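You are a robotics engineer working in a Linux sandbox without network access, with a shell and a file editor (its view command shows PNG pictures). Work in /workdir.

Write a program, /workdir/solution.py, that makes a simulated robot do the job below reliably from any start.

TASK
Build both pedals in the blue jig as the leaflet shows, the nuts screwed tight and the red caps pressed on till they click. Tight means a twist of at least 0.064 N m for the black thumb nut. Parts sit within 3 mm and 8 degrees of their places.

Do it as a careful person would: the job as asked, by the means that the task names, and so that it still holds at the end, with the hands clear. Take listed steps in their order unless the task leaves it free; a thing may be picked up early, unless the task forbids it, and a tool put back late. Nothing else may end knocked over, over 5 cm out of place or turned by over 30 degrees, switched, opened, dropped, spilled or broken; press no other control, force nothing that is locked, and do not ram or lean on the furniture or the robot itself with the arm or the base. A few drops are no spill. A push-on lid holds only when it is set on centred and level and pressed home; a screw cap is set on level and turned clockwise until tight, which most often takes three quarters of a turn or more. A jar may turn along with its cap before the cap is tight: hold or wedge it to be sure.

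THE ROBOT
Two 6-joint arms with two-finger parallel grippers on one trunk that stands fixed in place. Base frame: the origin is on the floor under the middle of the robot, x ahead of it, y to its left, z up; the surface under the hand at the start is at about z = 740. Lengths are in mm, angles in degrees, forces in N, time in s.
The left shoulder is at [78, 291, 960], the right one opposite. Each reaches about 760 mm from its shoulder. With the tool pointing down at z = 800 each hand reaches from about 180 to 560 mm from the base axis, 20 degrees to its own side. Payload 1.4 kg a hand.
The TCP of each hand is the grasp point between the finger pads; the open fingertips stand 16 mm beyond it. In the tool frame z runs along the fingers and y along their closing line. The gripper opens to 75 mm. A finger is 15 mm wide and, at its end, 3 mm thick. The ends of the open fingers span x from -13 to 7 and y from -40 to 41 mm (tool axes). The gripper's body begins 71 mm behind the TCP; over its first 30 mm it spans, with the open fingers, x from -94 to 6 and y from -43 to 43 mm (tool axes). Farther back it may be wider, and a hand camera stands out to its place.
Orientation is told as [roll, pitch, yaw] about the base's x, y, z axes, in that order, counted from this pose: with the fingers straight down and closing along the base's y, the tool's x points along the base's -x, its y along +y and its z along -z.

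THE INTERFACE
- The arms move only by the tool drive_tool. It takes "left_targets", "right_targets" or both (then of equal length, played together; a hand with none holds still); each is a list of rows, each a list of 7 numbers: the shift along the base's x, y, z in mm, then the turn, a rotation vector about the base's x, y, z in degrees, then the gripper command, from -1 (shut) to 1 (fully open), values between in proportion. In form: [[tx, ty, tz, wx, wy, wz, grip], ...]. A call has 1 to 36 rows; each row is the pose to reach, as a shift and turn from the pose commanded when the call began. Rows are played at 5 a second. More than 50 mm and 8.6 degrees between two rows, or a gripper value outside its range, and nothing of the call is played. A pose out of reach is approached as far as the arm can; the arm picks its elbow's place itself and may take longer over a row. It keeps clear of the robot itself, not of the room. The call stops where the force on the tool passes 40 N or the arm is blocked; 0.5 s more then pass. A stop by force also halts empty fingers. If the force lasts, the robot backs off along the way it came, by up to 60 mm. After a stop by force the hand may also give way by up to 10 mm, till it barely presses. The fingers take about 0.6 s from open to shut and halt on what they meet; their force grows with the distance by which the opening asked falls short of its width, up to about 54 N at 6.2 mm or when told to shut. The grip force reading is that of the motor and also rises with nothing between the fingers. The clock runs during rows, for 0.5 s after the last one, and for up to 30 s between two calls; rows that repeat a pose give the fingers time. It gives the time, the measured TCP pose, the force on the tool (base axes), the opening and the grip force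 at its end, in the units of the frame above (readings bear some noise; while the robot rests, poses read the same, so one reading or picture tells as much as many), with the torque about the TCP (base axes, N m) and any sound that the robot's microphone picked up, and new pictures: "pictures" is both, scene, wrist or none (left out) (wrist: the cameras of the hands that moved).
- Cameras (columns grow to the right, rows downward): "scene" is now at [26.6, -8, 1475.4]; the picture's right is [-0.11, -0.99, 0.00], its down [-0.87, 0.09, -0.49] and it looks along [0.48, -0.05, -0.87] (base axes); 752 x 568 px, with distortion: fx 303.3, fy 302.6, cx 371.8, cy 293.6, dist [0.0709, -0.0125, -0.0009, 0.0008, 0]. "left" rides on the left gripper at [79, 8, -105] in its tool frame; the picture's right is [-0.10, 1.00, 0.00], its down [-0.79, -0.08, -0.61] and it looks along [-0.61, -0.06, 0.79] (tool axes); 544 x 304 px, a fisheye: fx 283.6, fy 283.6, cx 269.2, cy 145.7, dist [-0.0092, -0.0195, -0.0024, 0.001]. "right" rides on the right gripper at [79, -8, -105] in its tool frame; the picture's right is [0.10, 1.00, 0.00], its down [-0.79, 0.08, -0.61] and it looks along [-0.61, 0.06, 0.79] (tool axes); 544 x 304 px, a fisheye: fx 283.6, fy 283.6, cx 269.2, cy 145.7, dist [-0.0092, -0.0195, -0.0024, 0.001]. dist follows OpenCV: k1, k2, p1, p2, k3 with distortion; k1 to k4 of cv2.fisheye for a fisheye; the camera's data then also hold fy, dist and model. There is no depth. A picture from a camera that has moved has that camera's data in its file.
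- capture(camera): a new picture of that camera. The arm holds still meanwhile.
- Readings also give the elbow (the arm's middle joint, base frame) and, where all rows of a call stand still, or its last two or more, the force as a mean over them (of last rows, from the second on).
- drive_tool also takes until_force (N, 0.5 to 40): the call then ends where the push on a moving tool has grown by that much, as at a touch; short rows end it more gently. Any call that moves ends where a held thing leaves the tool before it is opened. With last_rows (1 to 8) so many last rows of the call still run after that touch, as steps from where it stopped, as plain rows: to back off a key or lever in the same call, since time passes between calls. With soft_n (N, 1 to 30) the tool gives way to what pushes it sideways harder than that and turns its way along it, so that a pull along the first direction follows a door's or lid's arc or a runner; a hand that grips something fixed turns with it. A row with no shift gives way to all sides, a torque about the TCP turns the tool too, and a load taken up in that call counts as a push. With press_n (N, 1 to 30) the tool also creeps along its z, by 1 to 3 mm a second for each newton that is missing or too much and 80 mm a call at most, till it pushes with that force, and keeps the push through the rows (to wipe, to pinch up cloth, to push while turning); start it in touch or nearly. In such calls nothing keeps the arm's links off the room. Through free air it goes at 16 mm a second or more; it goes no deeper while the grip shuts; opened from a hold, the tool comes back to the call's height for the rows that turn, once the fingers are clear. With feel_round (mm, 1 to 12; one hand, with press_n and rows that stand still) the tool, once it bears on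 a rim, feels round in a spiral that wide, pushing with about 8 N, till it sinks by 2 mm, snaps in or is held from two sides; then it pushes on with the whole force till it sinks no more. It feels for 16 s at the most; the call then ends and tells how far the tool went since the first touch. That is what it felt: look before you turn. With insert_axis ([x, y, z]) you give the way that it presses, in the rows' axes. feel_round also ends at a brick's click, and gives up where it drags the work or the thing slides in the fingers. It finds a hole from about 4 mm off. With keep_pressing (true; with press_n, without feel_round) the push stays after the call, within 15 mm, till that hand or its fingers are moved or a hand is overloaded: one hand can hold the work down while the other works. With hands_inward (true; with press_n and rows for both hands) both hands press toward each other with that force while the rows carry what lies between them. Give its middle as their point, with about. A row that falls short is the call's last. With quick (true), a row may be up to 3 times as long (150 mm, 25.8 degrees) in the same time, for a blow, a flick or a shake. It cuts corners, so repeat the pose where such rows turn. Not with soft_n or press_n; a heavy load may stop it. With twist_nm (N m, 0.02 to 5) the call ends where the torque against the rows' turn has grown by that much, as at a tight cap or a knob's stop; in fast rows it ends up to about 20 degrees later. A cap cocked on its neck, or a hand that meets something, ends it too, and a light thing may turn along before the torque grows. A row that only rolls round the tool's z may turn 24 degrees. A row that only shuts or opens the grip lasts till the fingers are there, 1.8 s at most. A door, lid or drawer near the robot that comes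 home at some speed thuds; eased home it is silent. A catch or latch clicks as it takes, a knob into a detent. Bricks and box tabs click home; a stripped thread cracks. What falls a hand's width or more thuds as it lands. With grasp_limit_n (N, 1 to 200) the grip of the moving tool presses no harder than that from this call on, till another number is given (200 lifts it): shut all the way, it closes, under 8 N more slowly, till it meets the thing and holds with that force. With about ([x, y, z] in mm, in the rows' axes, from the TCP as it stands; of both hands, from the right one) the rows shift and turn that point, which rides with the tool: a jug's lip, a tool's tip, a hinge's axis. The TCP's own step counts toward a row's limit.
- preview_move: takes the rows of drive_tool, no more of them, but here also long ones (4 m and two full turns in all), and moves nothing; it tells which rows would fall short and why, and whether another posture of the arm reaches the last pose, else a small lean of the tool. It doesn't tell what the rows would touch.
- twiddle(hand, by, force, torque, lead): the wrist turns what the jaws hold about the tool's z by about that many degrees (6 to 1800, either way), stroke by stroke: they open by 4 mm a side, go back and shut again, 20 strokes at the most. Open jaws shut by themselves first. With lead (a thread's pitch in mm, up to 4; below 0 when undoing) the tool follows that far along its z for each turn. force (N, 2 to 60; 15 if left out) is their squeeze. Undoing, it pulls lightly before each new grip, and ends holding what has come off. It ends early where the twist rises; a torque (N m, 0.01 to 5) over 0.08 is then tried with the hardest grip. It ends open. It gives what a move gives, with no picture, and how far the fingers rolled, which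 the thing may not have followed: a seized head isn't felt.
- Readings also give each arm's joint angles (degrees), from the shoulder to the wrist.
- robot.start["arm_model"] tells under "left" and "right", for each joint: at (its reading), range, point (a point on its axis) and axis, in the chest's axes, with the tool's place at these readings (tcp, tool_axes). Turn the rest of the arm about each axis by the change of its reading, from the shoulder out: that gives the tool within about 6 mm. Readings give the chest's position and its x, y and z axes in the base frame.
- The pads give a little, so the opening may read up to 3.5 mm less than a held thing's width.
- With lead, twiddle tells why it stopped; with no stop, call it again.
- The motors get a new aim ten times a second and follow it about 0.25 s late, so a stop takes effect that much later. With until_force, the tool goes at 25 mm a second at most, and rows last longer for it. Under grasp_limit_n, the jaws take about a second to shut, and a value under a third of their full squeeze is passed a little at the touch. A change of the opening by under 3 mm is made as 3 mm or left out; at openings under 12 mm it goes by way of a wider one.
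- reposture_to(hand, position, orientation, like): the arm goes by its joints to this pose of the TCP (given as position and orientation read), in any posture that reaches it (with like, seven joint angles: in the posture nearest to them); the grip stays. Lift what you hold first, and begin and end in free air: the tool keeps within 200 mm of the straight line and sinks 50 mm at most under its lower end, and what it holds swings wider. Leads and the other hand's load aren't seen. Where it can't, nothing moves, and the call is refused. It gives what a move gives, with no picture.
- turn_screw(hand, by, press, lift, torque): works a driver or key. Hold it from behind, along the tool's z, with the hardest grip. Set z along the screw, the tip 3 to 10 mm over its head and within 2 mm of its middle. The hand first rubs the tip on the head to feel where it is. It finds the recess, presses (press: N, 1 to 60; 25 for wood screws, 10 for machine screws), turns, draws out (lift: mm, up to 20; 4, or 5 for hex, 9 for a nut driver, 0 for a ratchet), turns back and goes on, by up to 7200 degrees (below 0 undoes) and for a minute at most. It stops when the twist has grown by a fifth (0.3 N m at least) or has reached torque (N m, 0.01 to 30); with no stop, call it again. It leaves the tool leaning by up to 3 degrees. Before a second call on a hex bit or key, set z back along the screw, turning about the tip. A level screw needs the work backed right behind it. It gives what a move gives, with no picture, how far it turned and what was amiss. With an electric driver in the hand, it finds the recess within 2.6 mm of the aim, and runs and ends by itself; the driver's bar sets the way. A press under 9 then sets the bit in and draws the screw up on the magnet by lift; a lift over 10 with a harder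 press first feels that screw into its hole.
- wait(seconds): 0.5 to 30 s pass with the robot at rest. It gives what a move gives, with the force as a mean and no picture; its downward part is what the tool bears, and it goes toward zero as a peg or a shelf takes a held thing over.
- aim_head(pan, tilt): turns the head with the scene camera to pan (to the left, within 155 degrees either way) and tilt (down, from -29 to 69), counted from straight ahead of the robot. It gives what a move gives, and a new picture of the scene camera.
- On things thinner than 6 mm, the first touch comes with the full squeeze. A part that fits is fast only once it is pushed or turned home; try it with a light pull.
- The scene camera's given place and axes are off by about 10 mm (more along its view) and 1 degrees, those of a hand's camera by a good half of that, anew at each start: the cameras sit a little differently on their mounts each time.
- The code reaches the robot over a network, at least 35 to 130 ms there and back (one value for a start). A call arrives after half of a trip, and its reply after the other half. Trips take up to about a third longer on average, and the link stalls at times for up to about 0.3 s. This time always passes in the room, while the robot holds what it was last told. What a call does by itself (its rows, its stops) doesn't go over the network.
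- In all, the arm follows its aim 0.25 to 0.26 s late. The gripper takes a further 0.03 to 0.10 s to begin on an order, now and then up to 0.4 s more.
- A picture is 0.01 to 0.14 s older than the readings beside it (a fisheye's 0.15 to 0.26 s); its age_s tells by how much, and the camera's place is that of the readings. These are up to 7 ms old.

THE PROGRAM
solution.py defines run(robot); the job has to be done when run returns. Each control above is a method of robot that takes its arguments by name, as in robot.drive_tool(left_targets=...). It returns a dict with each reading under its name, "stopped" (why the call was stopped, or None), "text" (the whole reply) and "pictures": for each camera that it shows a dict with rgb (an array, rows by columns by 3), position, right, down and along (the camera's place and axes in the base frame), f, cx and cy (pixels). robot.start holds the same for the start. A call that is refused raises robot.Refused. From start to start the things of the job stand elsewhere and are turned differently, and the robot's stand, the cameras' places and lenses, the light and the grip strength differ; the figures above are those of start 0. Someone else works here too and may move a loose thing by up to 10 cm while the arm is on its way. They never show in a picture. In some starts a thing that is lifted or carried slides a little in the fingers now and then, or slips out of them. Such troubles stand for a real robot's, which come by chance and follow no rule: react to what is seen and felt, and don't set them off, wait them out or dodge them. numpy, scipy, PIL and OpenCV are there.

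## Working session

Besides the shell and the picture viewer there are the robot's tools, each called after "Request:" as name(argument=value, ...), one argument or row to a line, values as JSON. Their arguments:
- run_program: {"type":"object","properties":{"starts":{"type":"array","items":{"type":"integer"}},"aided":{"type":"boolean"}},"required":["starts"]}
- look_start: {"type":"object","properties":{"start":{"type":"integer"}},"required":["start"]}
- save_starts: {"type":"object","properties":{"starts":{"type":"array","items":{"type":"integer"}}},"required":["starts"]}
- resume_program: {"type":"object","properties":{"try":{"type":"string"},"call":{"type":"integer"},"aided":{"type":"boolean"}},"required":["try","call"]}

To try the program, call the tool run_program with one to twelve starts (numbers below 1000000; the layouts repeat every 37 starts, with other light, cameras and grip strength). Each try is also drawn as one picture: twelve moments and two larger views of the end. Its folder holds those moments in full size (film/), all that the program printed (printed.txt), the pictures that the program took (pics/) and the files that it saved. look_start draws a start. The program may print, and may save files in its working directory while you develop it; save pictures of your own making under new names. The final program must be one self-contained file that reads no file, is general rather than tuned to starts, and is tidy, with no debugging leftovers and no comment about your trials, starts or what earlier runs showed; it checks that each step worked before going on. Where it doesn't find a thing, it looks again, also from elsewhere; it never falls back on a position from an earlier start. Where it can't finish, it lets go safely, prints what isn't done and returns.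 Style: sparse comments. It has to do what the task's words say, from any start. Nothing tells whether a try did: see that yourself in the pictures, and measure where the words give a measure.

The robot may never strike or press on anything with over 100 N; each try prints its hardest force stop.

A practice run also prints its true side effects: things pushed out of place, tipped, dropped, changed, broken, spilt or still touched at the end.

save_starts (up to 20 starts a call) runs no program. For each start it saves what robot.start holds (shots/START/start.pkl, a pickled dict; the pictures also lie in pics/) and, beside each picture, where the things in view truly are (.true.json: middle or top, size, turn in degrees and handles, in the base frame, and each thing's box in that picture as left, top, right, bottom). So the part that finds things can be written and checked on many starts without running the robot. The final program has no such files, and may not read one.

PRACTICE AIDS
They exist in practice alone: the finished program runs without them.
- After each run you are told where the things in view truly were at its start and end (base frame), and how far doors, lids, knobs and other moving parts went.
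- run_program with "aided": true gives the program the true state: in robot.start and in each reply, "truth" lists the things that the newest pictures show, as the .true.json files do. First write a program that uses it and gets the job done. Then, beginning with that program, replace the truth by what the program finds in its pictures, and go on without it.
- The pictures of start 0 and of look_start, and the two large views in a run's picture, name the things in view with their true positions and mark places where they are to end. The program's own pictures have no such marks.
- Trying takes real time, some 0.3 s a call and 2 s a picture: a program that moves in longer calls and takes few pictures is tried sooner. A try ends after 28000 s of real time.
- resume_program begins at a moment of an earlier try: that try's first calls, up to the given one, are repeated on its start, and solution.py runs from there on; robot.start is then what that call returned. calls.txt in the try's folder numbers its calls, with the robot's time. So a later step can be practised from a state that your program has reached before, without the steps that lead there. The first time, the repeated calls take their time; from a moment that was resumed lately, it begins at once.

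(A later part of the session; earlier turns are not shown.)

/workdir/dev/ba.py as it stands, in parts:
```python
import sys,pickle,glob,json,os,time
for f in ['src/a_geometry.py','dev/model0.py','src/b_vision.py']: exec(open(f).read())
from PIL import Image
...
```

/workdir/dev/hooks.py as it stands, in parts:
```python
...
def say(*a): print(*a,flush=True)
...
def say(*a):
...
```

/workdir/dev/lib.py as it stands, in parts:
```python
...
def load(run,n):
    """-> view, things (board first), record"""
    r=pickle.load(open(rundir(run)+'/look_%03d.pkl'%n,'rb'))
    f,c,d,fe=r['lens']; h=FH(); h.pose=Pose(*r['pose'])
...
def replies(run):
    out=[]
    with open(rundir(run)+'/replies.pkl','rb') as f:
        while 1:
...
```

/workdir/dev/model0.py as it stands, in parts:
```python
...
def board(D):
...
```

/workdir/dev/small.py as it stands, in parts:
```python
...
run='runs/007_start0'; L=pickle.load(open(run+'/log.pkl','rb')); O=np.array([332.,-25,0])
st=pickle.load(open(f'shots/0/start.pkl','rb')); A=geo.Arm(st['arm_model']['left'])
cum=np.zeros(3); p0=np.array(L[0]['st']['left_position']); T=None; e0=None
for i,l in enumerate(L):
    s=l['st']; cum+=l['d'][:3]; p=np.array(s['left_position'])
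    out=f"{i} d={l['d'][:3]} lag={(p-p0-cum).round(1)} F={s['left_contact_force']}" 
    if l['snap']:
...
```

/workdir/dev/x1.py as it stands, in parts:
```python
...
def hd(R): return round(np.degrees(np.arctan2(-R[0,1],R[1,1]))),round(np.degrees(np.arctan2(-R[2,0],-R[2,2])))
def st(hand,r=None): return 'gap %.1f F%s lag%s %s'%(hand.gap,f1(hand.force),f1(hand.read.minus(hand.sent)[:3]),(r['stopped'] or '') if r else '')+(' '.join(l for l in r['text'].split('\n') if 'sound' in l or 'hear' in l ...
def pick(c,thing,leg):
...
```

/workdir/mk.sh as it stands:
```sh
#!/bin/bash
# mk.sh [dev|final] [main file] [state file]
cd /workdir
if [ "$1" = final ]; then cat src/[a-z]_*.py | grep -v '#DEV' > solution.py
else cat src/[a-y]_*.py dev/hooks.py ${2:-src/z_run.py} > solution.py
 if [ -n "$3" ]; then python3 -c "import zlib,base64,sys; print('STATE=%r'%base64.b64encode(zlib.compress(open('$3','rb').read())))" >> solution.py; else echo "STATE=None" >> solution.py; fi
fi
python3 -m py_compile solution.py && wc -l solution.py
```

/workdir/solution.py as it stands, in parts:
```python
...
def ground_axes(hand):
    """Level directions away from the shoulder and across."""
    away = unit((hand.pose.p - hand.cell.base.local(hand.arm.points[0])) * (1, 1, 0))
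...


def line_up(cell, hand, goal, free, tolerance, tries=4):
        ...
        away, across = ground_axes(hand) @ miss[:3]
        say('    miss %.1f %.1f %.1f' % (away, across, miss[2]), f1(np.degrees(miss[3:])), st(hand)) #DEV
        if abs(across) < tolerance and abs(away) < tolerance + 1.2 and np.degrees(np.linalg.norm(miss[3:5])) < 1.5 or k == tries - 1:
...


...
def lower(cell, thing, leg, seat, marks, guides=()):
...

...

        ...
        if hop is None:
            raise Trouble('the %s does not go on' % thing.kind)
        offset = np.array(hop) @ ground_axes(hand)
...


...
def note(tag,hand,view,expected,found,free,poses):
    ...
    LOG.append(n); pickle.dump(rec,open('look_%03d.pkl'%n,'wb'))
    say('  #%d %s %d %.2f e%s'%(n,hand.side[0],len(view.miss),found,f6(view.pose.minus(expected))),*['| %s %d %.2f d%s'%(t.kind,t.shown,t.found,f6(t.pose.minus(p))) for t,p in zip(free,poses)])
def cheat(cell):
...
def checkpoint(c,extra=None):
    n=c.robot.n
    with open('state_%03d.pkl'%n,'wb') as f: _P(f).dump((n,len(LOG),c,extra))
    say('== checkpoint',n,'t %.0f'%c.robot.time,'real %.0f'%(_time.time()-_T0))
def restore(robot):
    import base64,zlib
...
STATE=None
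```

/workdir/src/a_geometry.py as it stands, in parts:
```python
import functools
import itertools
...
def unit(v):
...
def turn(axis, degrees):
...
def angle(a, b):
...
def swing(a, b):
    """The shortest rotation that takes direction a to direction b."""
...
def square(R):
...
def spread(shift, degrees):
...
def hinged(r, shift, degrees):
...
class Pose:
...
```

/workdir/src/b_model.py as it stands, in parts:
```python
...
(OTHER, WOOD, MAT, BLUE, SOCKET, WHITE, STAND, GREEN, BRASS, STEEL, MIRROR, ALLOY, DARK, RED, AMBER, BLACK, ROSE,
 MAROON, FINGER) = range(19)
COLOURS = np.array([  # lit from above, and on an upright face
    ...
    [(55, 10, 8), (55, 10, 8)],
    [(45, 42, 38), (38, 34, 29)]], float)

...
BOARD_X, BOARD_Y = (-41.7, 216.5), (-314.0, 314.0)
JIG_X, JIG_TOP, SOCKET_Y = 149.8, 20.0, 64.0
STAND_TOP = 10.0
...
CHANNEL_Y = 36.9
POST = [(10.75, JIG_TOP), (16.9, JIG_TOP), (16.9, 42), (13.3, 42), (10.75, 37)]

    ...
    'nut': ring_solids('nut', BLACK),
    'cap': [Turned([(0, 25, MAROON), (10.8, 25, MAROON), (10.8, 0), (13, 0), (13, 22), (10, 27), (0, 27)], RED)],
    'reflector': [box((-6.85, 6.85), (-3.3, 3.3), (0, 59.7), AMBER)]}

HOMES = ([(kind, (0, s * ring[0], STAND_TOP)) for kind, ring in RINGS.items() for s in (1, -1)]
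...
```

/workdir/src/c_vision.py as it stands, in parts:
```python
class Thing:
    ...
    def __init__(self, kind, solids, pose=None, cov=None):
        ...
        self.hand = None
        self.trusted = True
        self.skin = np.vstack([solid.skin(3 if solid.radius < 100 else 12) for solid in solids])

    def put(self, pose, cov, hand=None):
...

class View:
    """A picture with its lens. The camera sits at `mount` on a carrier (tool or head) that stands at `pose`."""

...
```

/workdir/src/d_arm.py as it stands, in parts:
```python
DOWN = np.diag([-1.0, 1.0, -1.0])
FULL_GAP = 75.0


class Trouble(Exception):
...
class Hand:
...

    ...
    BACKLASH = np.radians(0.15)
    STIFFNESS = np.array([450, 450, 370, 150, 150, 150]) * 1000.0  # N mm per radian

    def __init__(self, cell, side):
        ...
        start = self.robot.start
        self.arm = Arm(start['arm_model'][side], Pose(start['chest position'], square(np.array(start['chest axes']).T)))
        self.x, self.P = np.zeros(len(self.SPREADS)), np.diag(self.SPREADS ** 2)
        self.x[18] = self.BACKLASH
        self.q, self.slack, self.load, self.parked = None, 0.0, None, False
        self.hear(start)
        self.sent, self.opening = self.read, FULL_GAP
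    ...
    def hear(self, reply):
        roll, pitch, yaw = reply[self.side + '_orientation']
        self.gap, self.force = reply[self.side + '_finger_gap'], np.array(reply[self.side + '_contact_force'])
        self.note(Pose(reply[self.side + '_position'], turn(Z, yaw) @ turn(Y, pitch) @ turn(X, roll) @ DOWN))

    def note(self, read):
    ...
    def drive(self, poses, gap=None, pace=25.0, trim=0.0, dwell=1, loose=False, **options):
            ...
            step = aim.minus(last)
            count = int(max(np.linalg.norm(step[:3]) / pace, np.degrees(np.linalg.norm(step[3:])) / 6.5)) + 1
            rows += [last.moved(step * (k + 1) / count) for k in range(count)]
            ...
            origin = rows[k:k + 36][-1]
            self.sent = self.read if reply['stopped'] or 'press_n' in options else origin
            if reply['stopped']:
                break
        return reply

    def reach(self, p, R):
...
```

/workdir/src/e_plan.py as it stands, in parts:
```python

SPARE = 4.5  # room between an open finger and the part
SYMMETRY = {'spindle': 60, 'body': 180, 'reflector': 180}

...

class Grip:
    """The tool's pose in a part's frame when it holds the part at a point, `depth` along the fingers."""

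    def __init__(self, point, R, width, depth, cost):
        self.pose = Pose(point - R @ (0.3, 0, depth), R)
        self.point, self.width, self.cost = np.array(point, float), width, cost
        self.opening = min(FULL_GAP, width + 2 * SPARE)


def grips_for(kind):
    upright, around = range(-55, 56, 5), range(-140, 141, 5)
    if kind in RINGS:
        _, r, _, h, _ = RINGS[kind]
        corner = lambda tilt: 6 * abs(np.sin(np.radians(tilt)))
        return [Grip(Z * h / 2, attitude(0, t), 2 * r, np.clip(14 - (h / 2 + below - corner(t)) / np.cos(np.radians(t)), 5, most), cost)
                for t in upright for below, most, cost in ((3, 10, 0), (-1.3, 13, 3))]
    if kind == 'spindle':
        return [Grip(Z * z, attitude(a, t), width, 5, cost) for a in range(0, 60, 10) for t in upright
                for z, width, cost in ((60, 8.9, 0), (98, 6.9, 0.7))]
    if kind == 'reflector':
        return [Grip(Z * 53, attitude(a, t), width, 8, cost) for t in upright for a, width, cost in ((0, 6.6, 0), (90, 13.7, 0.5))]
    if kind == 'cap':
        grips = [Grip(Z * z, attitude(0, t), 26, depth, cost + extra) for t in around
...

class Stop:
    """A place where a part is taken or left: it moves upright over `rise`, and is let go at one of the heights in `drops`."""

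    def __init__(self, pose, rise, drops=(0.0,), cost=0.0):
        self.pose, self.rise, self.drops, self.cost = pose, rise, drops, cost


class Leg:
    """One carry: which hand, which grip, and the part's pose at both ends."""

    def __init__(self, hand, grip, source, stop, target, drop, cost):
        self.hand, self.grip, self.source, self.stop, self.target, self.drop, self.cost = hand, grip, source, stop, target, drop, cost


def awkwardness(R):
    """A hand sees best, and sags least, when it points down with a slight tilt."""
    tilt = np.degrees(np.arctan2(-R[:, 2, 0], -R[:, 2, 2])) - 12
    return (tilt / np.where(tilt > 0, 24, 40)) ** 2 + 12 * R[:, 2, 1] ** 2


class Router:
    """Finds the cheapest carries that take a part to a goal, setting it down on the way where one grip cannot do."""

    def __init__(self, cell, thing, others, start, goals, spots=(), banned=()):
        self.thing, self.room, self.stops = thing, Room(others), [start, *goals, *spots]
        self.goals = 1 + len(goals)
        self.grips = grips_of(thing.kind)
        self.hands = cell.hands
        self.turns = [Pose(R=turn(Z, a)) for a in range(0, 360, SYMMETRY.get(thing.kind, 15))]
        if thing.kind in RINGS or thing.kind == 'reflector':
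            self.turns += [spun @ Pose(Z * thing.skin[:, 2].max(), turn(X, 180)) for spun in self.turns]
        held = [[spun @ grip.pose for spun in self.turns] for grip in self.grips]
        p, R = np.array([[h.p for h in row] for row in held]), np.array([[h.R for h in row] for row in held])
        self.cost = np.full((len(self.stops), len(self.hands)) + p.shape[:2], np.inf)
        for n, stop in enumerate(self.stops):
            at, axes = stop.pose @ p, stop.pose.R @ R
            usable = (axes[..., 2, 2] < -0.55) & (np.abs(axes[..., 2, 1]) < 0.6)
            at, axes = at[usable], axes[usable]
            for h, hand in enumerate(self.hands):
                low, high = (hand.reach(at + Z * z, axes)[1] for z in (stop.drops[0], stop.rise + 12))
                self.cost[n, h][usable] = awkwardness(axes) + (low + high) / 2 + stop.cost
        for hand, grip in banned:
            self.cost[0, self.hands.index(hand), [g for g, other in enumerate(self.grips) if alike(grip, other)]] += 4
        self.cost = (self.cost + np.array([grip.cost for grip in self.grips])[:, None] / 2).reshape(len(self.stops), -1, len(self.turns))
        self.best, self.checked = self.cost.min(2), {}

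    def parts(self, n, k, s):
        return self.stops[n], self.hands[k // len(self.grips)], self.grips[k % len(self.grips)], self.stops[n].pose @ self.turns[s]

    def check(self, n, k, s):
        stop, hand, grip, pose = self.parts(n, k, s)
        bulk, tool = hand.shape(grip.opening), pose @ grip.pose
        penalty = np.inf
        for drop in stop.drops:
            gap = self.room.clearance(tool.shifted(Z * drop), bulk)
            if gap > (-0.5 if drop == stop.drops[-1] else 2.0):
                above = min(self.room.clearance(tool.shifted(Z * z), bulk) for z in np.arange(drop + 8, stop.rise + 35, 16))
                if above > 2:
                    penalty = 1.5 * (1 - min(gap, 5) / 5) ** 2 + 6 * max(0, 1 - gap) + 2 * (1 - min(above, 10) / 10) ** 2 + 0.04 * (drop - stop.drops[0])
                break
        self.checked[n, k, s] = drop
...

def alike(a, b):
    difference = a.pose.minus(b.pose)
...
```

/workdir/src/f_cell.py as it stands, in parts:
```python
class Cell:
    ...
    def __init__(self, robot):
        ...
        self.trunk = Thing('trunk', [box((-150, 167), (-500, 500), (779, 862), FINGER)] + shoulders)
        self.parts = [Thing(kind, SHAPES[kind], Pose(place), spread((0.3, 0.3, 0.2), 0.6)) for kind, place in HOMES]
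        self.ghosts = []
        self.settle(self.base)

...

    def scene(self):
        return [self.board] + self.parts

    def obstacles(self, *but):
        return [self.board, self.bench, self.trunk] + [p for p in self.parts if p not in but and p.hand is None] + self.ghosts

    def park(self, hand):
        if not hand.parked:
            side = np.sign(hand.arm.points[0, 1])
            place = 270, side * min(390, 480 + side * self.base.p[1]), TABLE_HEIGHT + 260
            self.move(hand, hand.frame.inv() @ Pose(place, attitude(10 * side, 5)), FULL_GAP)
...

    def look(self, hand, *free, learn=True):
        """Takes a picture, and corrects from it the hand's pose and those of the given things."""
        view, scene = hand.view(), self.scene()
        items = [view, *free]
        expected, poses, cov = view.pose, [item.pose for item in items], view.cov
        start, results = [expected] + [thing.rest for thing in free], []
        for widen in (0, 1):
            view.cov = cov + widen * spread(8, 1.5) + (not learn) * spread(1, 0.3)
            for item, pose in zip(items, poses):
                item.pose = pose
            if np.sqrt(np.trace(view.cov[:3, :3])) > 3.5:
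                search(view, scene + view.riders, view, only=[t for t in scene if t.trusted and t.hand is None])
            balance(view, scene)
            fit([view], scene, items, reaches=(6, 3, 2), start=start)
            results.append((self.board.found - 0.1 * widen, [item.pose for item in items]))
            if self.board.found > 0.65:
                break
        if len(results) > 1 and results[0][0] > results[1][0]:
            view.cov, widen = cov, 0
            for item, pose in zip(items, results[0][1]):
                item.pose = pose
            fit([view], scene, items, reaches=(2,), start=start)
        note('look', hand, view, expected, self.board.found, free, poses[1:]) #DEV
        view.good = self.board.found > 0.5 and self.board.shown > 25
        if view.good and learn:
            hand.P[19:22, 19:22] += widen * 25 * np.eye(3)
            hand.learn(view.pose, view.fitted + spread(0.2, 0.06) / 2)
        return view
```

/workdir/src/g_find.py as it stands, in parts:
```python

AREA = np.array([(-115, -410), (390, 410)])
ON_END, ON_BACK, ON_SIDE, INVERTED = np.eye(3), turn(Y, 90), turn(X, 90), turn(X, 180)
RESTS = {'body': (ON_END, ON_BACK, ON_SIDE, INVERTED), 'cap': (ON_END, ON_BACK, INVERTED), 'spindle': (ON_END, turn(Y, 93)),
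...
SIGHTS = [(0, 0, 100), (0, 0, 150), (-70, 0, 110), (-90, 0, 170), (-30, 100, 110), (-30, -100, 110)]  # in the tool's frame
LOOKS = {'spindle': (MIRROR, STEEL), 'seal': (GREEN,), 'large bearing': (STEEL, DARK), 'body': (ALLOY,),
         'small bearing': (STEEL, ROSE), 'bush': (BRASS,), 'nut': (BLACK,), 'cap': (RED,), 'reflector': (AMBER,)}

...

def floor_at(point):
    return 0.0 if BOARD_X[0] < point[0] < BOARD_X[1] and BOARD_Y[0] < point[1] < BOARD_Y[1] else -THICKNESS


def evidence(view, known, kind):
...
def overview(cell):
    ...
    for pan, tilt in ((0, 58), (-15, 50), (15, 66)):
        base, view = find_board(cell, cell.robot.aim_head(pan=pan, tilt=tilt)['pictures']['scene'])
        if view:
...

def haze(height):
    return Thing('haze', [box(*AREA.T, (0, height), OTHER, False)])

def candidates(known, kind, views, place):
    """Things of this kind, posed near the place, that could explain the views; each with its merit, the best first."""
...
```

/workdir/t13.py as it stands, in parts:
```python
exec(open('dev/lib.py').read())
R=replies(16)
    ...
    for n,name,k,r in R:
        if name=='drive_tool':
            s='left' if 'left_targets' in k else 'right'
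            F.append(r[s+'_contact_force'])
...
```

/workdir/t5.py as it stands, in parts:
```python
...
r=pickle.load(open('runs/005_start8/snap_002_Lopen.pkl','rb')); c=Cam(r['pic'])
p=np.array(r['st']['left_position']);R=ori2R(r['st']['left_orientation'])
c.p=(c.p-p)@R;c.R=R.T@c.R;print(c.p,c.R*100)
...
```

View /workdir/pics/a.png

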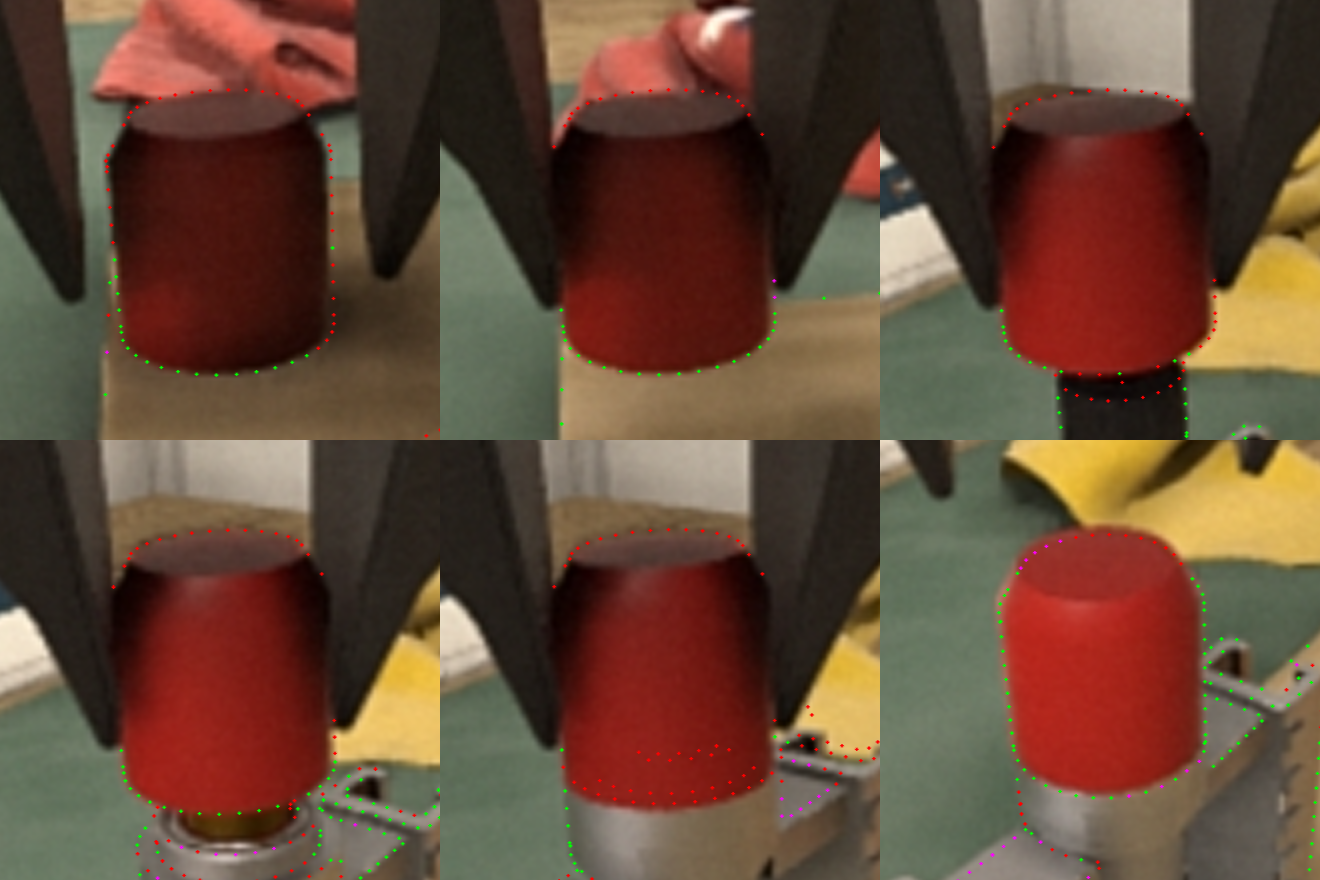

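```bash
cd /workdir && export OMP_NUM_THREADS=1 && cat > t14.py <<'E'
exec(open('dev/lib.py').read())
base=COLOURS.copy()
for name,lit,up in (('red',(190,44,36),(155,33,26)),('a',(120,40,38),(95,20,15)),('b',(100,45,45),(70,14,10)),('c',(90,50,50),(55,12,9))):
    COLOURS[RED]=[lit,up]; out=[]
    for n in (142,143,145,146,147,148,149,151,152,153,155,158,162):
        v,T,r=load(16,n); th=[t for t in T if t.kind=='cap'][0]
        balance(v,T); p0=th.pose
        fit([v],T,[th],only=[th],reaches=(4,3,2)); out.append('%.2f'%th.found)
    print(name,' '.join(out))
R=replies(16)
st=pickle.load(open('shots/0/start.pkl','rb'))
arm=Arm(st['arm_model']['left'],Pose(st['chest position'],square(np.array(st['chest axes']).T)))
def rd(r):
    roll,pitch,yaw=r['left_orientation']; return Pose(r['left_position'],turn(Z,yaw)@turn(Y,pitch)@turn(X,roll)@DOWN)
for n,name,k,r in R:
    if name=='drive_tool' and 419<n<438 and 'left_targets' in k:
        q=arm.joints(rd(r)); tool,points,axes=arm.forward(q)
        J=np.vstack([np.cross(axes,tool.p-points).T,axes.T])
        W=np.r_[r['left_contact_force'],1000*np.array(r['left_moment'])]
        if n==420: sent=rd(prev).shifted(-np.array((1.1,.2,1.8)))
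        row=np.array(k['left_targets'][-1][:6]); row[3:]=np.radians(row[3:]); sent=sent.moved(row)
        print(n,'tau',J.T@W/1000,'dq',np.degrees(q-arm.joints(sent)),'q',np.degrees(q))
    if name=='drive_tool': prev=r
    elif n<420: prev=r
E
python3 t14.py
```

```text
red 0.98 0.83 0.75 0.28 0.41 0.52 0.46 0.35 0.44 0.50 0.42 0.28 0.82
a 0.73 0.64 0.65 0.41 0.29 0.42 0.44 0.33 0.43 0.43 0.42 0.34 0.66
b 0.48 0.54 0.60 0.54 0.43 0.64 0.59 0.54 0.58 0.64 0.63 0.48 0.61
c 0.39 0.42 0.53 0.57 0.45 0.70 0.59 0.58 0.62 0.66 0.66 0.48 0.59
420 tau [ 0.25 -1.03 -1.17 -0.69 -0.05  0.03] dq [-0.08 -0.12 -0.01 -0.06 -0.05  0.13] q [43.61 47.43 64.   31.39 90.55 -4.56]
422 tau [ 0.2  -0.29  0.65  0.79 -0.02  0.06] dq [-0.08 -0.85  1.27 -1.35 -0.19 -0.03] q [43.54 47.57 63.84 31.41 90.18 -4.78]
424 tau [-0.13 -2.95 -1.85 -0.5   0.02  0.  ] dq [-0.02 -0.61  0.21 -1.41 -0.24  0.34] q [43.58 48.48 62.42 32.04 90.02 -4.75]
426 tau [ 0.12 -2.96 -0.93  0.41 -0.06  0.  ] dq [-0.1  -0.93  0.4  -2.3  -0.57  0.38] q [43.49 48.46 62.83 31.28 89.69 -4.72]
428 tau [ 0.63 -4.46 -1.9   0.12 -0.22  0.08] dq [ 0.08 -0.9  -0.28 -2.2  -0.51  0.43] q [43.66 48.79 62.34 31.53 89.74 -4.67]
430 tau [-0.18 -5.83 -2.56  0.06 -0.04  0.06] dq [-0.06 -1.26  0.   -3.15 -0.77  0.43] q [43.51 48.76 62.81 30.72 89.48 -4.69]
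432 tau [ 0.22 -6.07 -2.8  -0.02 -0.07  0.01] dq [-0.02 -1.2  -0.26 -3.13 -0.55  0.11] q [43.55 49.14 62.72 30.9  89.7  -5.01]
434 tau [ 0.14 -9.1  -5.36 -1.23 -0.04  0.  ] dq [ 0.   -1.62 -0.04 -4.05 -0.53  0.07] q [43.57 49.14 63.12 30.18 89.73 -5.05]
436 tau [  0.02 -10.06  -5.02  -0.48   0.01   0.02] dq [-0.16 -1.59 -0.91 -3.89 -0.79  0.09] q [43.4  49.62 62.42 30.54 89.46 -5.03]
```

```bash
cd /workdir && export OMP_NUM_THREADS=1 && cat > t13.py <<'E'
exec(open('dev/lib.py').read())
seen=set()
import re
for d in sorted(glob.glob('runs/01*')):
    if not os.path.exists(d+'/replies.pkl'): continue
    R=replies(os.path.basename(d))
    for i,(n,name,k,r) in enumerate(R):
        for l in r['text'].split('\n'):
            if not re.match(r"(time|left_|right_|chest|head pan|(left|right) joints allow|picture|camera)",l):
                key=re.sub(r'[-\d.]+','#',l)[:70]
                if key not in seen: seen.add(key); print(d[5:],n,name,l[:420])
E
python3 t13.py; grep -v '^  #' runs/015_start0/log.txt | tail -18 | cut -c1-60,200-300; python3 - <<'E'
import pickle,numpy as np
st=pickle.load(open('/workdir/shots/0/start.pkl','rb')); print(st['arm_model']['left']['range'])
E
grep -v '^  #' runs/015_start0/log.txt | tail -18 | sed 's/stopped in row/R/; s/(right hand): the torque grew by the amount asked; the commanded pose is now the measured one//' | cut -c1-150
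```

```text
011_start0 244 capture taken
011_start0 261 drive_tool the right tool went since the first touch: [-0.1, 0.2, -0.1]
012_start32 2 drive_tool left hand out of reach, approached as far as the arm can: row 25 (row 25: the arm can't take that pose from this posture; short by 21.0 mm and 1.0 degrees)
015_start0 361 drive_tool stopped in row 11 (right hand): the torque grew by the amount asked; the commanded pose is now the measured one
016_start0 432 drive_tool heard: snap
017_start2 2 drive_tool the right forearm leant on something, up to 18 N
017_start2 29 drive_tool stops so far: 1
017_start2 29 drive_tool stopped in row 2 (right hand): the arm was blocked; the commanded pose is now the measured one
017_start7 24 drive_tool right hand out of reach, approached as far as the arm can: row 15 (row 15: the arm would meet the robot's body; short by 4.0 mm and 0.0 degrees)
018_start32 3 preview_move right hand would fall short: row 2 (row 2: the arm would meet the robot's body; short by 84.0 mm and 0.0 degrees; no clear posture reaches the last pose from here)
018_start32 7 preview_move every row is in reach
018_start32 8 preview_move right hand would fall short: row 2 (row 2: joint 6 at its end (1 is at the shoulder); short by 34.0 mm and 0.0 degrees; no clear posture reaches the last pose from here)
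shut 15 0.08 gap 15.6 F[-2.8 0.3 -0.1] lag[0.0 -0.4 -0.0]  M
stroke to (95, 15) [-0.4 -0.3 0.8] gap 15.6 F[-4.6 -1.7 1.1]01 -0.08] gf 13.4 t 661
nut [150.3 -64.0 115.6] miss [0.6 -0.2 0.8]
shut 15 0.12 gap 15.6 F[-2.5 -1.7 -0.1] lag[0.3 -0.4 0.7]  M
stroke to (89, 15) [-0.4 0.2 0.8] gap 15.6 F[-2.2 0.4 -0.3] 3 -0.01] gf 13.0 t 667
nut [150.3 -64.0 115.7] miss [0.8 -1.3 1.0]
shut 15 0.3 gap 15.6 F[-2.5 -1.7 -0.7] lag[-0.4 -0.6 -0.3]  
stroke to (-54, 15) [-0.4 -0.7 0.5] gap 15.6 F[3.2 0.2 1.1] 
nut [150.2 -63.9 115.6] miss [0.4 0.2 0.6]
shut 30 0.3 gap 15.6 F[-3.7 -1.2 0.5] lag[0.3 0.0 0.5]  M[-0
stroke to (-54, 15) [0.3 -1.4 0.4] gap 15.4 F[-0.2 1.3 -0.3]
nut [150.1 -63.9 115.7] miss [1.1 -0.3 1.4]
shut 200 0.5 gap 15.4 F[2.1 1.4 2.7] lag[1.3 -1.0 0.9]  M[0.
stroke to (-54, 15) [0.2 -0.3 0.5] gap 15.1 F[-8.9 -4.2 -0.2
nut [150.1 -63.9 116.2] miss [0.3 -0.5 -0.7]
shut 200 1.5 gap 15.4 F[-2.5 -1.5 0.5] lag[-0.2 -0.2 -0.7]  
stroke to (-54, 15) [-0.3 -0.7 -0.1] gap 15.1 F[-4.0 -2.3 -0
== checkpoint 394 t 735 real 732
[[-148.0, 173.0], [-88.0, 118.0], [0.0, 0.0], [2.0, 175.0], [-88.0, 88.0], [2.0, 178.0], [-118.0, 118.0]]
shut 15 0.08 gap 15.6 F[-2.8 0.3 -0.1] lag[0.0 -0.4 -0.0]  M[0.01 -0.02 -0.02] gf 13.4
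stroke to (95, 15) [-0.4 -0.3 0.8] gap 15.6 F[-4.6 -1.7 1.1] lag[0.0 0.0 0.0] R 3  M[0.01 -0.01 -0.08] gf 13.4 t 661
nut [150.3 -64.0 115.6] miss [0.6 -0.2 0.8]
shut 15 0.12 gap 15.6 F[-2.5 -1.7 -0.1] lag[0.3 -0.4 0.7]  M[0.00 0.00 -0.01] gf 13.3
stroke to (89, 15) [-0.4 0.2 0.8] gap 15.6 F[-2.2 0.4 -0.3] lag[0.0 0.0 0.0] R 3  M[0.02 -0.03 -0.01] gf 13.0 t 667
nut [150.3 -64.0 115.7] miss [0.8 -1.3 1.0]
shut 15 0.3 gap 15.6 F[-2.5 -1.7 -0.7] lag[-0.4 -0.6 -0.3]  M[0.01 0.03 -0.01] gf 12.2
stroke to (-54, 15) [-0.4 -0.7 0.5] gap 15.6 F[3.2 0.2 1.1] lag[-0.6 -0.0 0.5]  M[0.01 0.03 0.08] gf 12.0 t 679
nut [150.2 -63.9 115.6] miss [0.4 0.2 0.6]
shut 30 0.3 gap 15.6 F[-3.7 -1.2 0.5] lag[0.3 0.0 0.5]  M[-0.02 -0.03 -0.02] gf 26.8
stroke to (-54, 15) [0.3 -1.4 0.4] gap 15.4 F[-0.2 1.3 -0.3] lag[0.0 -0.8 0.4]  M[-0.03 -0.01 0.16] gf 32.6 t 699
nut [150.1 -63.9 115.7] miss [1.1 -0.3 1.4]
shut 200 0.5 gap 15.4 F[2.1 1.4 2.7] lag[1.3 -1.0 0.9]  M[0.01 0.00 0.00] gf 53.7
stroke to (-54, 15) [0.2 -0.3 0.5] gap 15.1 F[-8.9 -4.2 -0.2] lag[0.1 0.3 0.7]  M[0.01 -0.03 0.24] gf 54.0 t 717
nut [150.1 -63.9 116.2] miss [0.3 -0.5 -0.7]
shut 200 1.5 gap 15.4 F[-2.5 -1.5 0.5] lag[-0.2 -0.2 -0.7]  M[-0.02 0.01 0.04] gf 54.2
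stroke to (-54, 15) [-0.3 -0.7 -0.1] gap 15.1 F[-4.0 -2.3 -0.3] lag[-0.6 -0.1 -0.2]  M[0.09 0.00 0.26] gf 53.8 t 733
== checkpoint 394 t 735 real 732
```

```bash
cd /workdir && export OMP_NUM_THREADS=1 && cat > t13.py <<'E'
exec(open('dev/lib.py').read())
for d,side in (('012_start32','left'),('017_start7','right')):
    R=replies(d); st=pickle.load(open('shots/%s/start.pkl'%d.split('start')[1],'rb'))
    sent=np.array(st[side+'_position'])
    for n,name,k,r in R:
        if name=='drive_tool' and side+'_targets' in k:
            sent=sent+k[side+'_targets'][-1][:3]
            print(d,n,np.array(r[side+'_position'])-sent,'out of' in r['text'])
E
python3 t13.py
cat > t14.py <<'E'
exec(open('dev/lib.py').read())
for n in (104,105,106,107,113,114,115,116):
    v,T,r=load(14,n); balance(v,T)
    sp=[t for t in T if t.kind=='spindle' and t.pose.p[1]<0][0]; b=[t for t in T if t.kind=='body' and t.pose.p[1]<0 and t.free][0]
    h=[t for t in T if t.hand is not None][0]
    sp.cov=b.cov=None
    sp.cov=hinged(Z*6,(.25,.25,.1),(.35,.35,1)); b.cov=hinged(-Z*18,(.25,.25,.1),(.35,.35,1))
    t0=time.time(); fit([v],T,[v,sp,b,h],start=[v.pose,sp.pose,Pose((JIG_X,-64,28)),h.pose]); t1=time.time()
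    fit([v],T,[h],only=[h],reaches=(12,8,5,3,2))
    print(n,'spindle',sp.shown,'%.2f'%sp.found,sp.pose@(0,0,118),'body',b.pose@(0,0,94),'%.2f %.2f s'%(t1-t0,time.time()-t1))
E
python3 t14.py
```

```text
012_start32 2 [-61.37  41.1   95.9 ] True
017_start7 2 [-0.18 -0.7   1.  ] False
017_start7 20 [-0.32  0.37 -0.84] False
017_start7 22 [-2.01  1.62 -0.83] False
017_start7 24 [0.23 0.59 4.54] True
017_start7 25 [0.28 0.49 7.74] True
017_start7 27 [-85.03 148.97   1.72] True
104 spindle 0 0.00 [149.78 -64.01 122.  ] body [149.96 -63.86 122.03] 0.30 0.03 s
105 spindle 0 0.00 [150.16 -63.72 122.01] body [149.96 -63.89 122.03] 0.28 0.02 s
106 spindle 0 0.00 [149.83 -64.09 122.  ] body [149.97 -63.86 122.03] 0.26 0.02 s
107 spindle 0 0.00 [149.79 -64.02 122.  ] body [149.97 -63.84 122.04] 0.27 0.03 s
113 spindle 0 0.00 [149.83 -64.04 122.  ] body [150.09 -64.03 122.04] 0.27 0.03 s
114 spindle 0 0.00 [149.93 -64.39 122.  ] body [149.94 -63.94 122.04] 0.27 0.02 s
115 spindle 0 0.00 [149.77 -64.23 122.  ] body [149.99 -63.94 122.04] 0.26 0.02 sTraceback (most recent call last):
  File "/workdir/t14.py", line 4, in <module>
    sp=[t for t in T if t.kind=='spindle' and t.pose.p[1]<0][0]; b=[t for t in T if t.kind=='body' and t.pose.p[1]<0 and t.free][0]
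                                                                   ~~~~~~~~~~~~~~~~~~~~~~~~~~~~~~~~~~~~~~~~~~~~~~~~~~~~~~~~~~~~~^^^
IndexError: list index out of range
```

```bash
cd /workdir && mkdir -p bak/src_0630 && cp src/*.py bak/src_0630/ && cat t11.py && python3 - <<'E'
import re
def sub(f,a,b,n=1):
    s=open(f).read(); assert s.count(a)>=1,(f,a); open(f,'w').write(s.replace(a,b) if n==0 else s.replace(a,b,n))
sub('src/a_geometry.py','import functools','import contextlib\nimport functools')
# model
sub('src/b_model.py'," MAROON, FINGER) = range(19)"," MAROON, DUSK, FINGER) = range(20)")
sub('src/b_model.py',"    [(45, 42, 38), (38, 34, 29)]], float)","    [(90, 50, 50), (60, 13, 9)],\n    [(45, 42, 38), (38, 34, 29)]], float)")
sub('src/b_model.py',"""    'cap': [Turned([(0, 25, MAROON), (10.8, 25, MAROON), (10.8, 0), (13, 0), (13, 22), (10, 27), (0, 27)], RED)],
    'reflector': [box((-6.85, 6.85), (-3.3, 3.3), (0, 59.7), AMBER)]}
""","""    'cap': [Turned(CAP, RED)],
    'reflector': [box((-6.85, 6.85), (-3.3, 3.3), (0, 59.7), AMBER)]}
SHADED = {'cap': [Turned(CAP, DUSK)]}  # as it looks between the fingers
STRAYS = ('body', 'cap')  # these have no fixed place
""")
sub('src/b_model.py',"POST = [","CAP = [(0, 25, MAROON), (10.8, 25, MAROON), (10.8, 0), (13, 0), (13, 22), (10, 27), (0, 27)]\nPOST = [")
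# vision
sub('src/c_vision.py',"""        self.trusted = True
        self.skin""","""        self.trusted = True
        self.found, self.shown = 0.0, 0
        self.skin""")
sub('src/c_vision.py',"""class View:""","""class Part(Thing):
    \"\"\"A part of a pedal. While it is not trusted, its pose only tells where it was last.\"\"\"

    def __init__(self, kind, place=None):
        super().__init__(kind, SHAPES[kind], None if place is None else Pose(place), spread((0.3, 0.3, 0.2), 0.6))
        self.trusted = self.traced = place is not None
        self.rise = 16 if kind in RINGS else 24  # lifted by this much, it is free
        self.seat, self.done, self.waiting, self.misses = None, False, False, 0


class View:""")
# arm
sub('src/d_arm.py',"STIFFNESS = np.array([450, 450, 370, 150, 150, 150]) * 1000.0","STIFFNESS = np.array([450, 420, 250, 45, 45, 45]) * 1000.0")
sub('src/d_arm.py',"""        self.q, self.slack, self.load, self.parked = None, 0.0, None, False
""","""        self.q, self.slack, self.parked, self.sounds = None, 0.0, False, ''
        self.load, self.width = None, 0.0
""")
sub('src/d_arm.py',"""        self.gap, self.force = reply[self.side + '_finger_gap'], np.array(reply[self.side + '_contact_force'])
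""","""        self.gap, self.force = reply[self.side + '_finger_gap'], np.array(reply[self.side + '_contact_force'])
        self.sounds += str(reply.get('heard') or '')
""")
sub('src/d_arm.py',"np.degrees(np.linalg.norm(step[3:])) / 6.5)) + 1","np.degrees(np.linalg.norm(step[3:])) / 8.4)) + 1")
sub('src/d_arm.py',"""            self.sent = self.read if reply['stopped'] or 'press_n' in options else origin
            if reply['stopped']:
                break
        return reply
""","""            self.sent = self.read if reply['stopped'] else origin
            if reply['stopped']:
                say('  STOP', reply['stopped'][:150]) #DEV
                break
        if self.load is not None:
            self.check_hold(reply)
        return reply

    def check_hold(self, reply):
        if reply['stopped']:
            self.hear(self.robot.wait(seconds=1))
        if self.gap < 0.65 * self.width:
            part = self.release()
            part.trusted = False
            raise Trouble('the %s slipped out of the fingers' % part.kind)

    def release(self):
        part, self.load = self.load, None
        part.solids = SHAPES[part.kind]
        part.put(where(part), spread(1.5, 3))
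        self.drive([], self.width + 2 * SPARE + 1, dwell=3)
        return part
""")
sub('src/d_arm.py',"FULL_GAP = 75.0\n","FULL_GAP = 75.0\nSPARE = 4.5  # room between an open finger and the part\n")
sub('src/e_plan.py',"SPARE = 4.5  # room between an open finger and the part\n","")
E
```

```text
exec(open('t10.py').read().split("if __name__")[0])
NV=int(os.environ.get('NV',2))
for n in map(int,sys.argv[1:]):
    tb=true_bodies(n)
    for k,p,views,T in case(n):
        t0=time.time(); C=candidates(T,k,views[:NV],p); mid=(0,0,40 if k=='body' else 13.5)
        b=C[0][1]; riv=[(m,t) for m,t in C if angle(t.pose.axis,b.pose.axis)>25][0]
        tr=min(tb,key=lambda t:np.linalg.norm(t[0]-p))
        print(n,k,f1(b.pose@mid),'ax[%.1f %.1f %.1f]'%tuple(b.pose.axis),('err%s'%f1(b.pose@mid-tr[0]) if k=='body' else ''),'%.2f/%.2f/%.2f'%b.parts,'lead %.2f'%(C[0][0]-riv[0]),'%.2f/%.2f/%.2f(%d)'%(*riv[1].parts,angle(riv[1].pose.axis,b.pose.axis)),'%.0fs'%(time.time()-t0),flush=True)
```

```bash
cd /workdir && python3 - <<'E'
def sub(f,a,b):
    s=open(f).read(); assert s.count(a)==1,(f,a,s.count(a)); open(f,'w').write(s.replace(a,b))
def between(f,a,b,new):
    s=open(f).read(); i=s.index(a); j=s.index(b,i) if b else len(s); open(f,'w').write(s[:i]+new+s[j:])
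f='src/e_plan.py'
between(f,"class Grip:","    if kind == 'spindle':",'''class Grip:
    """The tool's pose in a part's frame when it holds the part at a point, `depth` along the fingers."""

    def __init__(self, point, R, width, depth, cost, aside=0.3):
        self.pose = Pose(point - R @ (aside, 0, depth), R)
        self.point, self.width, self.cost = np.array(point, float), width, cost
        self.opening = min(FULL_GAP, width + 2 * SPARE)


def ring_grip(kind, tilt, below, cost, aside=0.3):
    """A grip whose fingertips end `below` the ring's foot."""
    _, r, _, h, _ = RINGS[kind]
    corner = (6.3 - abs(aside)) * abs(np.sin(np.radians(tilt)))
    depth = 14 - (h / 2 + below - corner) / np.cos(np.radians(tilt))
    return Grip(Z * h / 2, attitude(0, tilt), 2 * r, np.clip(depth, 5, 10 if below > 0 else 14), cost, aside)


def grips_for(kind):
    upright, around = range(-55, 56, 5), range(-140, 141, 5)
    if kind in RINGS:
        return [ring_grip(kind, t, 3, 0) for t in upright] + [ring_grip(kind, t, -1.3, 3, np.clip(t / 3, -4, 4)) for t in upright]
''')
between(f,"class Stop:","def awkwardness",'''class Stop:
    """A place where a part is taken or left: it moves upright over `rise`, and is let go at one of the heights in `drops`.
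    The last carry may only begin at a stop that is ready."""

    def __init__(self, pose, rise, drops=(0.0,), cost=0.0, ready=True, room=None):
        self.pose, self.rise, self.drops, self.cost, self.ready, self.room = pose, rise, drops, cost, ready, room


class Leg:
    """One carry: which hand, which grip, the part's pose at both ends, and the open hand's way in and out."""

    def __init__(self, router, start, end, cost):
        _, self.hand, self.grip, self.source = router.parts(*start)
        self.stop, _, _, self.target = router.parts(*end)
        self.approach, (self.drop, self.retreat) = router.checked[start][1], router.checked[end]
        self.cost = cost


''')
between(f,"class Router:","def alike",'''class Router:
    """Finds the cheapest carries that take a part to a goal, setting it down on the way where one grip cannot do."""

    def __init__(self, hands, grips, part, room, start, goals, spots=(), tried=()):
        self.hands, self.grips, self.room, self.stops = hands, grips, room, [start, *goals, *spots]
        self.own, self.goals = Room([Thing(part.kind, SHAPES[part.kind])]), 1 + len(goals)
        self.turns = [Pose(R=turn(Z, a)) for a in range(0, 360, SYMMETRY.get(part.kind, 15))]
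        if part.kind in RINGS or part.kind == 'reflector':
            self.turns += [spun @ Pose(Z * part.skin[:, 2].max(), turn(X, 180)) for spun in self.turns]
        held = [[spun @ grip.pose for spun in self.turns] for grip in grips]
        p, R = np.array([[h.p for h in row] for row in held]), np.array([[h.R for h in row] for row in held])
        self.cost = np.full((len(self.stops), len(hands)) + p.shape[:2], np.inf, np.float32)
        for n, stop in enumerate(self.stops):
            at, axes = stop.pose @ p, stop.pose.R @ R
            usable = (axes[..., 2, 2] < -0.55) & (np.abs(axes[..., 2, 1]) < 0.6)
            at, axes = at[usable], axes[usable]
            for h, hand in enumerate(hands):
                low, high = (hand.reach(at + Z * z, axes)[1] for z in (stop.drops[0], stop.rise + 12))
                self.cost[n, h][usable] = awkwardness(axes) + (low + high) / 2 + stop.cost
        for hand, grip in tried:
            self.cost[0, hands.index(hand), [g for g, other in enumerate(grips) if alike(grip, other)]] += 2
        self.cost += np.array([grip.cost for grip in grips], np.float32)[:, None] / 2
        self.cost = self.cost.reshape(len(self.stops), -1, len(self.turns))
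        self.useful = np.flatnonzero(np.isfinite(self.cost).any(2).sum(0) > 1)
        self.cost = self.cost[:, self.useful]
        self.best, self.checked = self.cost.min(2), {}

    def parts(self, n, k, s):
        h, g = divmod(self.useful[k], len(self.grips))
        return self.stops[n], self.hands[h], self.grips[g], self.stops[n].pose @ self.turns[s]

    def way_out(self, pose, grip, bulk):
        """The shift that takes the open hand clear of the part itself: upward if it can, else back along the fingers."""
        for way in (Z, -(pose @ grip.pose).axis):
            for length in range(8, 130, 8):
                gap = self.own.clearance(grip.pose.shifted(way @ pose.R * length), bulk)
                if gap < 1:
                    break
                if gap > 7 and length >= 24:
                    return way * length

    def check(self, n, k, s):
        stop, hand, grip, pose = self.parts(n, k, s)
        room, bulk, tool = stop.room or self.room, hand.shape(grip.opening), pose @ grip.pose
        penalty, way = np.inf, None
        for drop in stop.drops:
            gap = room.clearance(tool.shifted(Z * drop), bulk)
            if gap > (-0.5 if drop == stop.drops[-1] else 2.0):
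                way = self.way_out(pose, grip, bulk)
                break
        if way is not None:
            shifts = [Z * z for z in np.arange(drop + 8, stop.rise + 30, 16)] + [Z * drop + way * t for t in (0.5, 1)]
            above = min(room.clearance(tool.shifted(shift), bulk) for shift in shifts)
            if above > 2:
                penalty = 1.5 * (1 - min(gap, 5) / 5) ** 2 + 6 * max(0, 1 - gap) + 2 * (1 - min(above, 10) / 10) ** 2
                penalty += 0.04 * (drop - stop.drops[0])
        self.checked[n, k, s] = drop, way
        self.cost[n, k, s] += penalty
        self.best[n, k] = self.cost[n, k].min()

    def cheapest(self, most_legs):
        """The cost and the chain of (stop, grip) pairs, as far as the checks made so far allow."""
        unready = np.array([0 if stop.ready else np.inf for stop in self.stops], np.float32)
        fetched = np.where(np.arange(len(self.stops)) == 0, 0, np.inf).astype(np.float32)  # to get the part to each stop
        finish, layers, best = self.best[1:self.goals].min(0), [], (np.inf, [])
        for count in range(most_legs):
            at = np.flatnonzero(np.isfinite(fetched))
            if not len(at):
                break
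            holding = fetched[at, None] + self.best[at]
            total = holding + unready[at, None] + finish
            m, k = np.unravel_index(total.argmin(), total.shape)
            if total[m, k] < best[0]:
                chain = [(at[m], k), (1 + self.best[1:self.goals, k].argmin(), k)]
                for before, held in reversed(layers):
                    n = chain[0][0]
                    g = (held.min(0) + self.best[n]).argmin()
                    chain = [(before[held[:, g].argmin()], g), (n, g)] + chain
                best = float(total[m, k]), chain
            if count < most_legs - 1:
                layers.append((at, holding))
                fetched = (holding.min(0) + self.best).min(1) + 3
                fetched[:self.goals] = np.inf
        return best

    def legs(self, most_legs=1):
        for _ in range(4000 if len(self.useful) else 0):
            cost, chain = self.cheapest(most_legs)
            chain = [(n, k, int(self.cost[n, k].argmin())) for n, k in chain]
            unchecked = {key for key in chain if key not in self.checked}
            if not unchecked:
                return [Leg(self, start, end, cost) for start, end in zip(chain[::2], chain[1::2])]
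            for key in unchecked:
                self.check(*key)
        return []


''')
f='src/f_cell.py'
sub(f,"""        self.parts = [Thing(kind, SHAPES[kind], Pose(place), spread((0.3, 0.3, 0.2), 0.6)) for kind, place in HOMES]
        self.ghosts = []
""","""        self.parts = [Part(kind, place) for kind, place in HOMES] + [Part(kind) for kind in STRAYS for _ in range(2)]
        self.adrift = True
""")
between(f,"    def scene(self):","    def park",'''    def scene(self):
        return [self.board] + [part for part in self.parts if part.trusted]

    def obstacles(self, *but):
        """What stands about; a part that is not found yet could be anywhere."""
        hazes = {min(part.skin[:, 2].max() + 10, 90) for part in self.parts if not part.trusted}
        standing = [thing for thing in self.scene() if thing not in but and thing.hand is None]
        return [self.bench, self.trunk] + standing + [Thing('haze', [box(*AREA.T, (0, top), OTHER)]) for top in sorted(hazes)[-1:]]

''')
between(f,"    def look(",None,'''    def look(self, hand, *free, learn=True):
        """Takes a picture, and corrects from it the hand's pose and those of the given things."""
        view, scene = hand.view(), self.scene()
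        items = [view, *free]
        expected, poses, cov = view.pose, [item.pose for item in items], view.cov
        start, results = [expected] + [thing.rest for thing in free], []

        def match(reaches):
            share = fit([view], scene, items, reaches=reaches, start=start)
            return self.board.found if self.board.shown > 40 else share + 0.1

        for widen in (0, 1):
            view.cov = cov + widen * spread(8, 1.5) + (not learn) * spread(1, 0.3)
            restore(items, poses)
            if np.sqrt(np.trace(view.cov[:3, :3])) > 3.5:
                search(view, scene + view.riders, view, only=[thing for thing in scene if thing.hand is None])
            balance(view, scene)
            quality = match((6, 3, 2))
            results.append((quality - 0.1 * widen, [item.pose for item in items]))
            if quality > 0.65:
                break
        if widen and results[0][0] > results[1][0]:
            view.cov, widen = cov, 0
            restore(items, results[0][1])
            quality = match((2,))
        note('look', hand, view, expected, quality, free, poses[1:]) #DEV
        view.good = quality > 0.48 and len(view.miss) > 25
        if not view.good:
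            restore(items, poses)
            if self.board.shown > 150 and quality < 0.3:
                self.adrift = True
                raise Trouble('the board is not where it was')
        elif learn:
            hand.P[19:22, 19:22] += widen * 25 * np.eye(3)
            hand.learn(view.pose, view.fitted + spread(0.2, 0.06) / 2)
            for part in scene[1:]:
                if part.shown > 25 and part.hand is None and not part.done:
                    part.misses = part.misses + 1 if part.found < 0.1 else 0
                    if part.misses: say('    missing?', part.kind, f1(part.pose.p), part.shown, '%.2f' % part.found, part.misses) #DEV
        return view


def restore(items, poses):
    for item, pose in zip(items, poses):
        item.pose = pose
''')
sub('src/g_find.py',"AREA = np.array([(-115, -410), (390, 410)])\n","")
sub('src/b_model.py',"JIG_X, JIG_TOP,","AREA = np.array([(-115, -410), (390, 410)])  # where parts may lie\nJIG_X, JIG_TOP,")
f='src/g_find.py'
between(f,"def haze(","def candidates","")
sub(f,"""def floor_at(point):
""","""def floor_at(point):
    if abs(point[0] - JIG_X) < 32 and abs(point[1]) < 125:
        return JIG_TOP
""")
open(f,'a').write('''

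def inspect(cell, part, place, views=()):
    """Looks at a place from several sides, and takes what lies there for the part if it fits."""
    views, place = [view for view in views if view.fisheye and view.good], np.r_[place[:2], floor_at(place) + 10]
    taken, best = list(views), None
    while len(taken) < 4:
        taken.append(glance(cell, place, taken))
        views += taken[-1:] * taken[-1].good
        if len(views) < 2:
            continue
        (merit, best), *others = candidates(cell.scene(), part.kind, views, place)
        either_way = part.kind in RINGS or part.kind == 'reflector'
        turned = [(m, angle(other.pose.axis, best.pose.axis)) for m, other in others]
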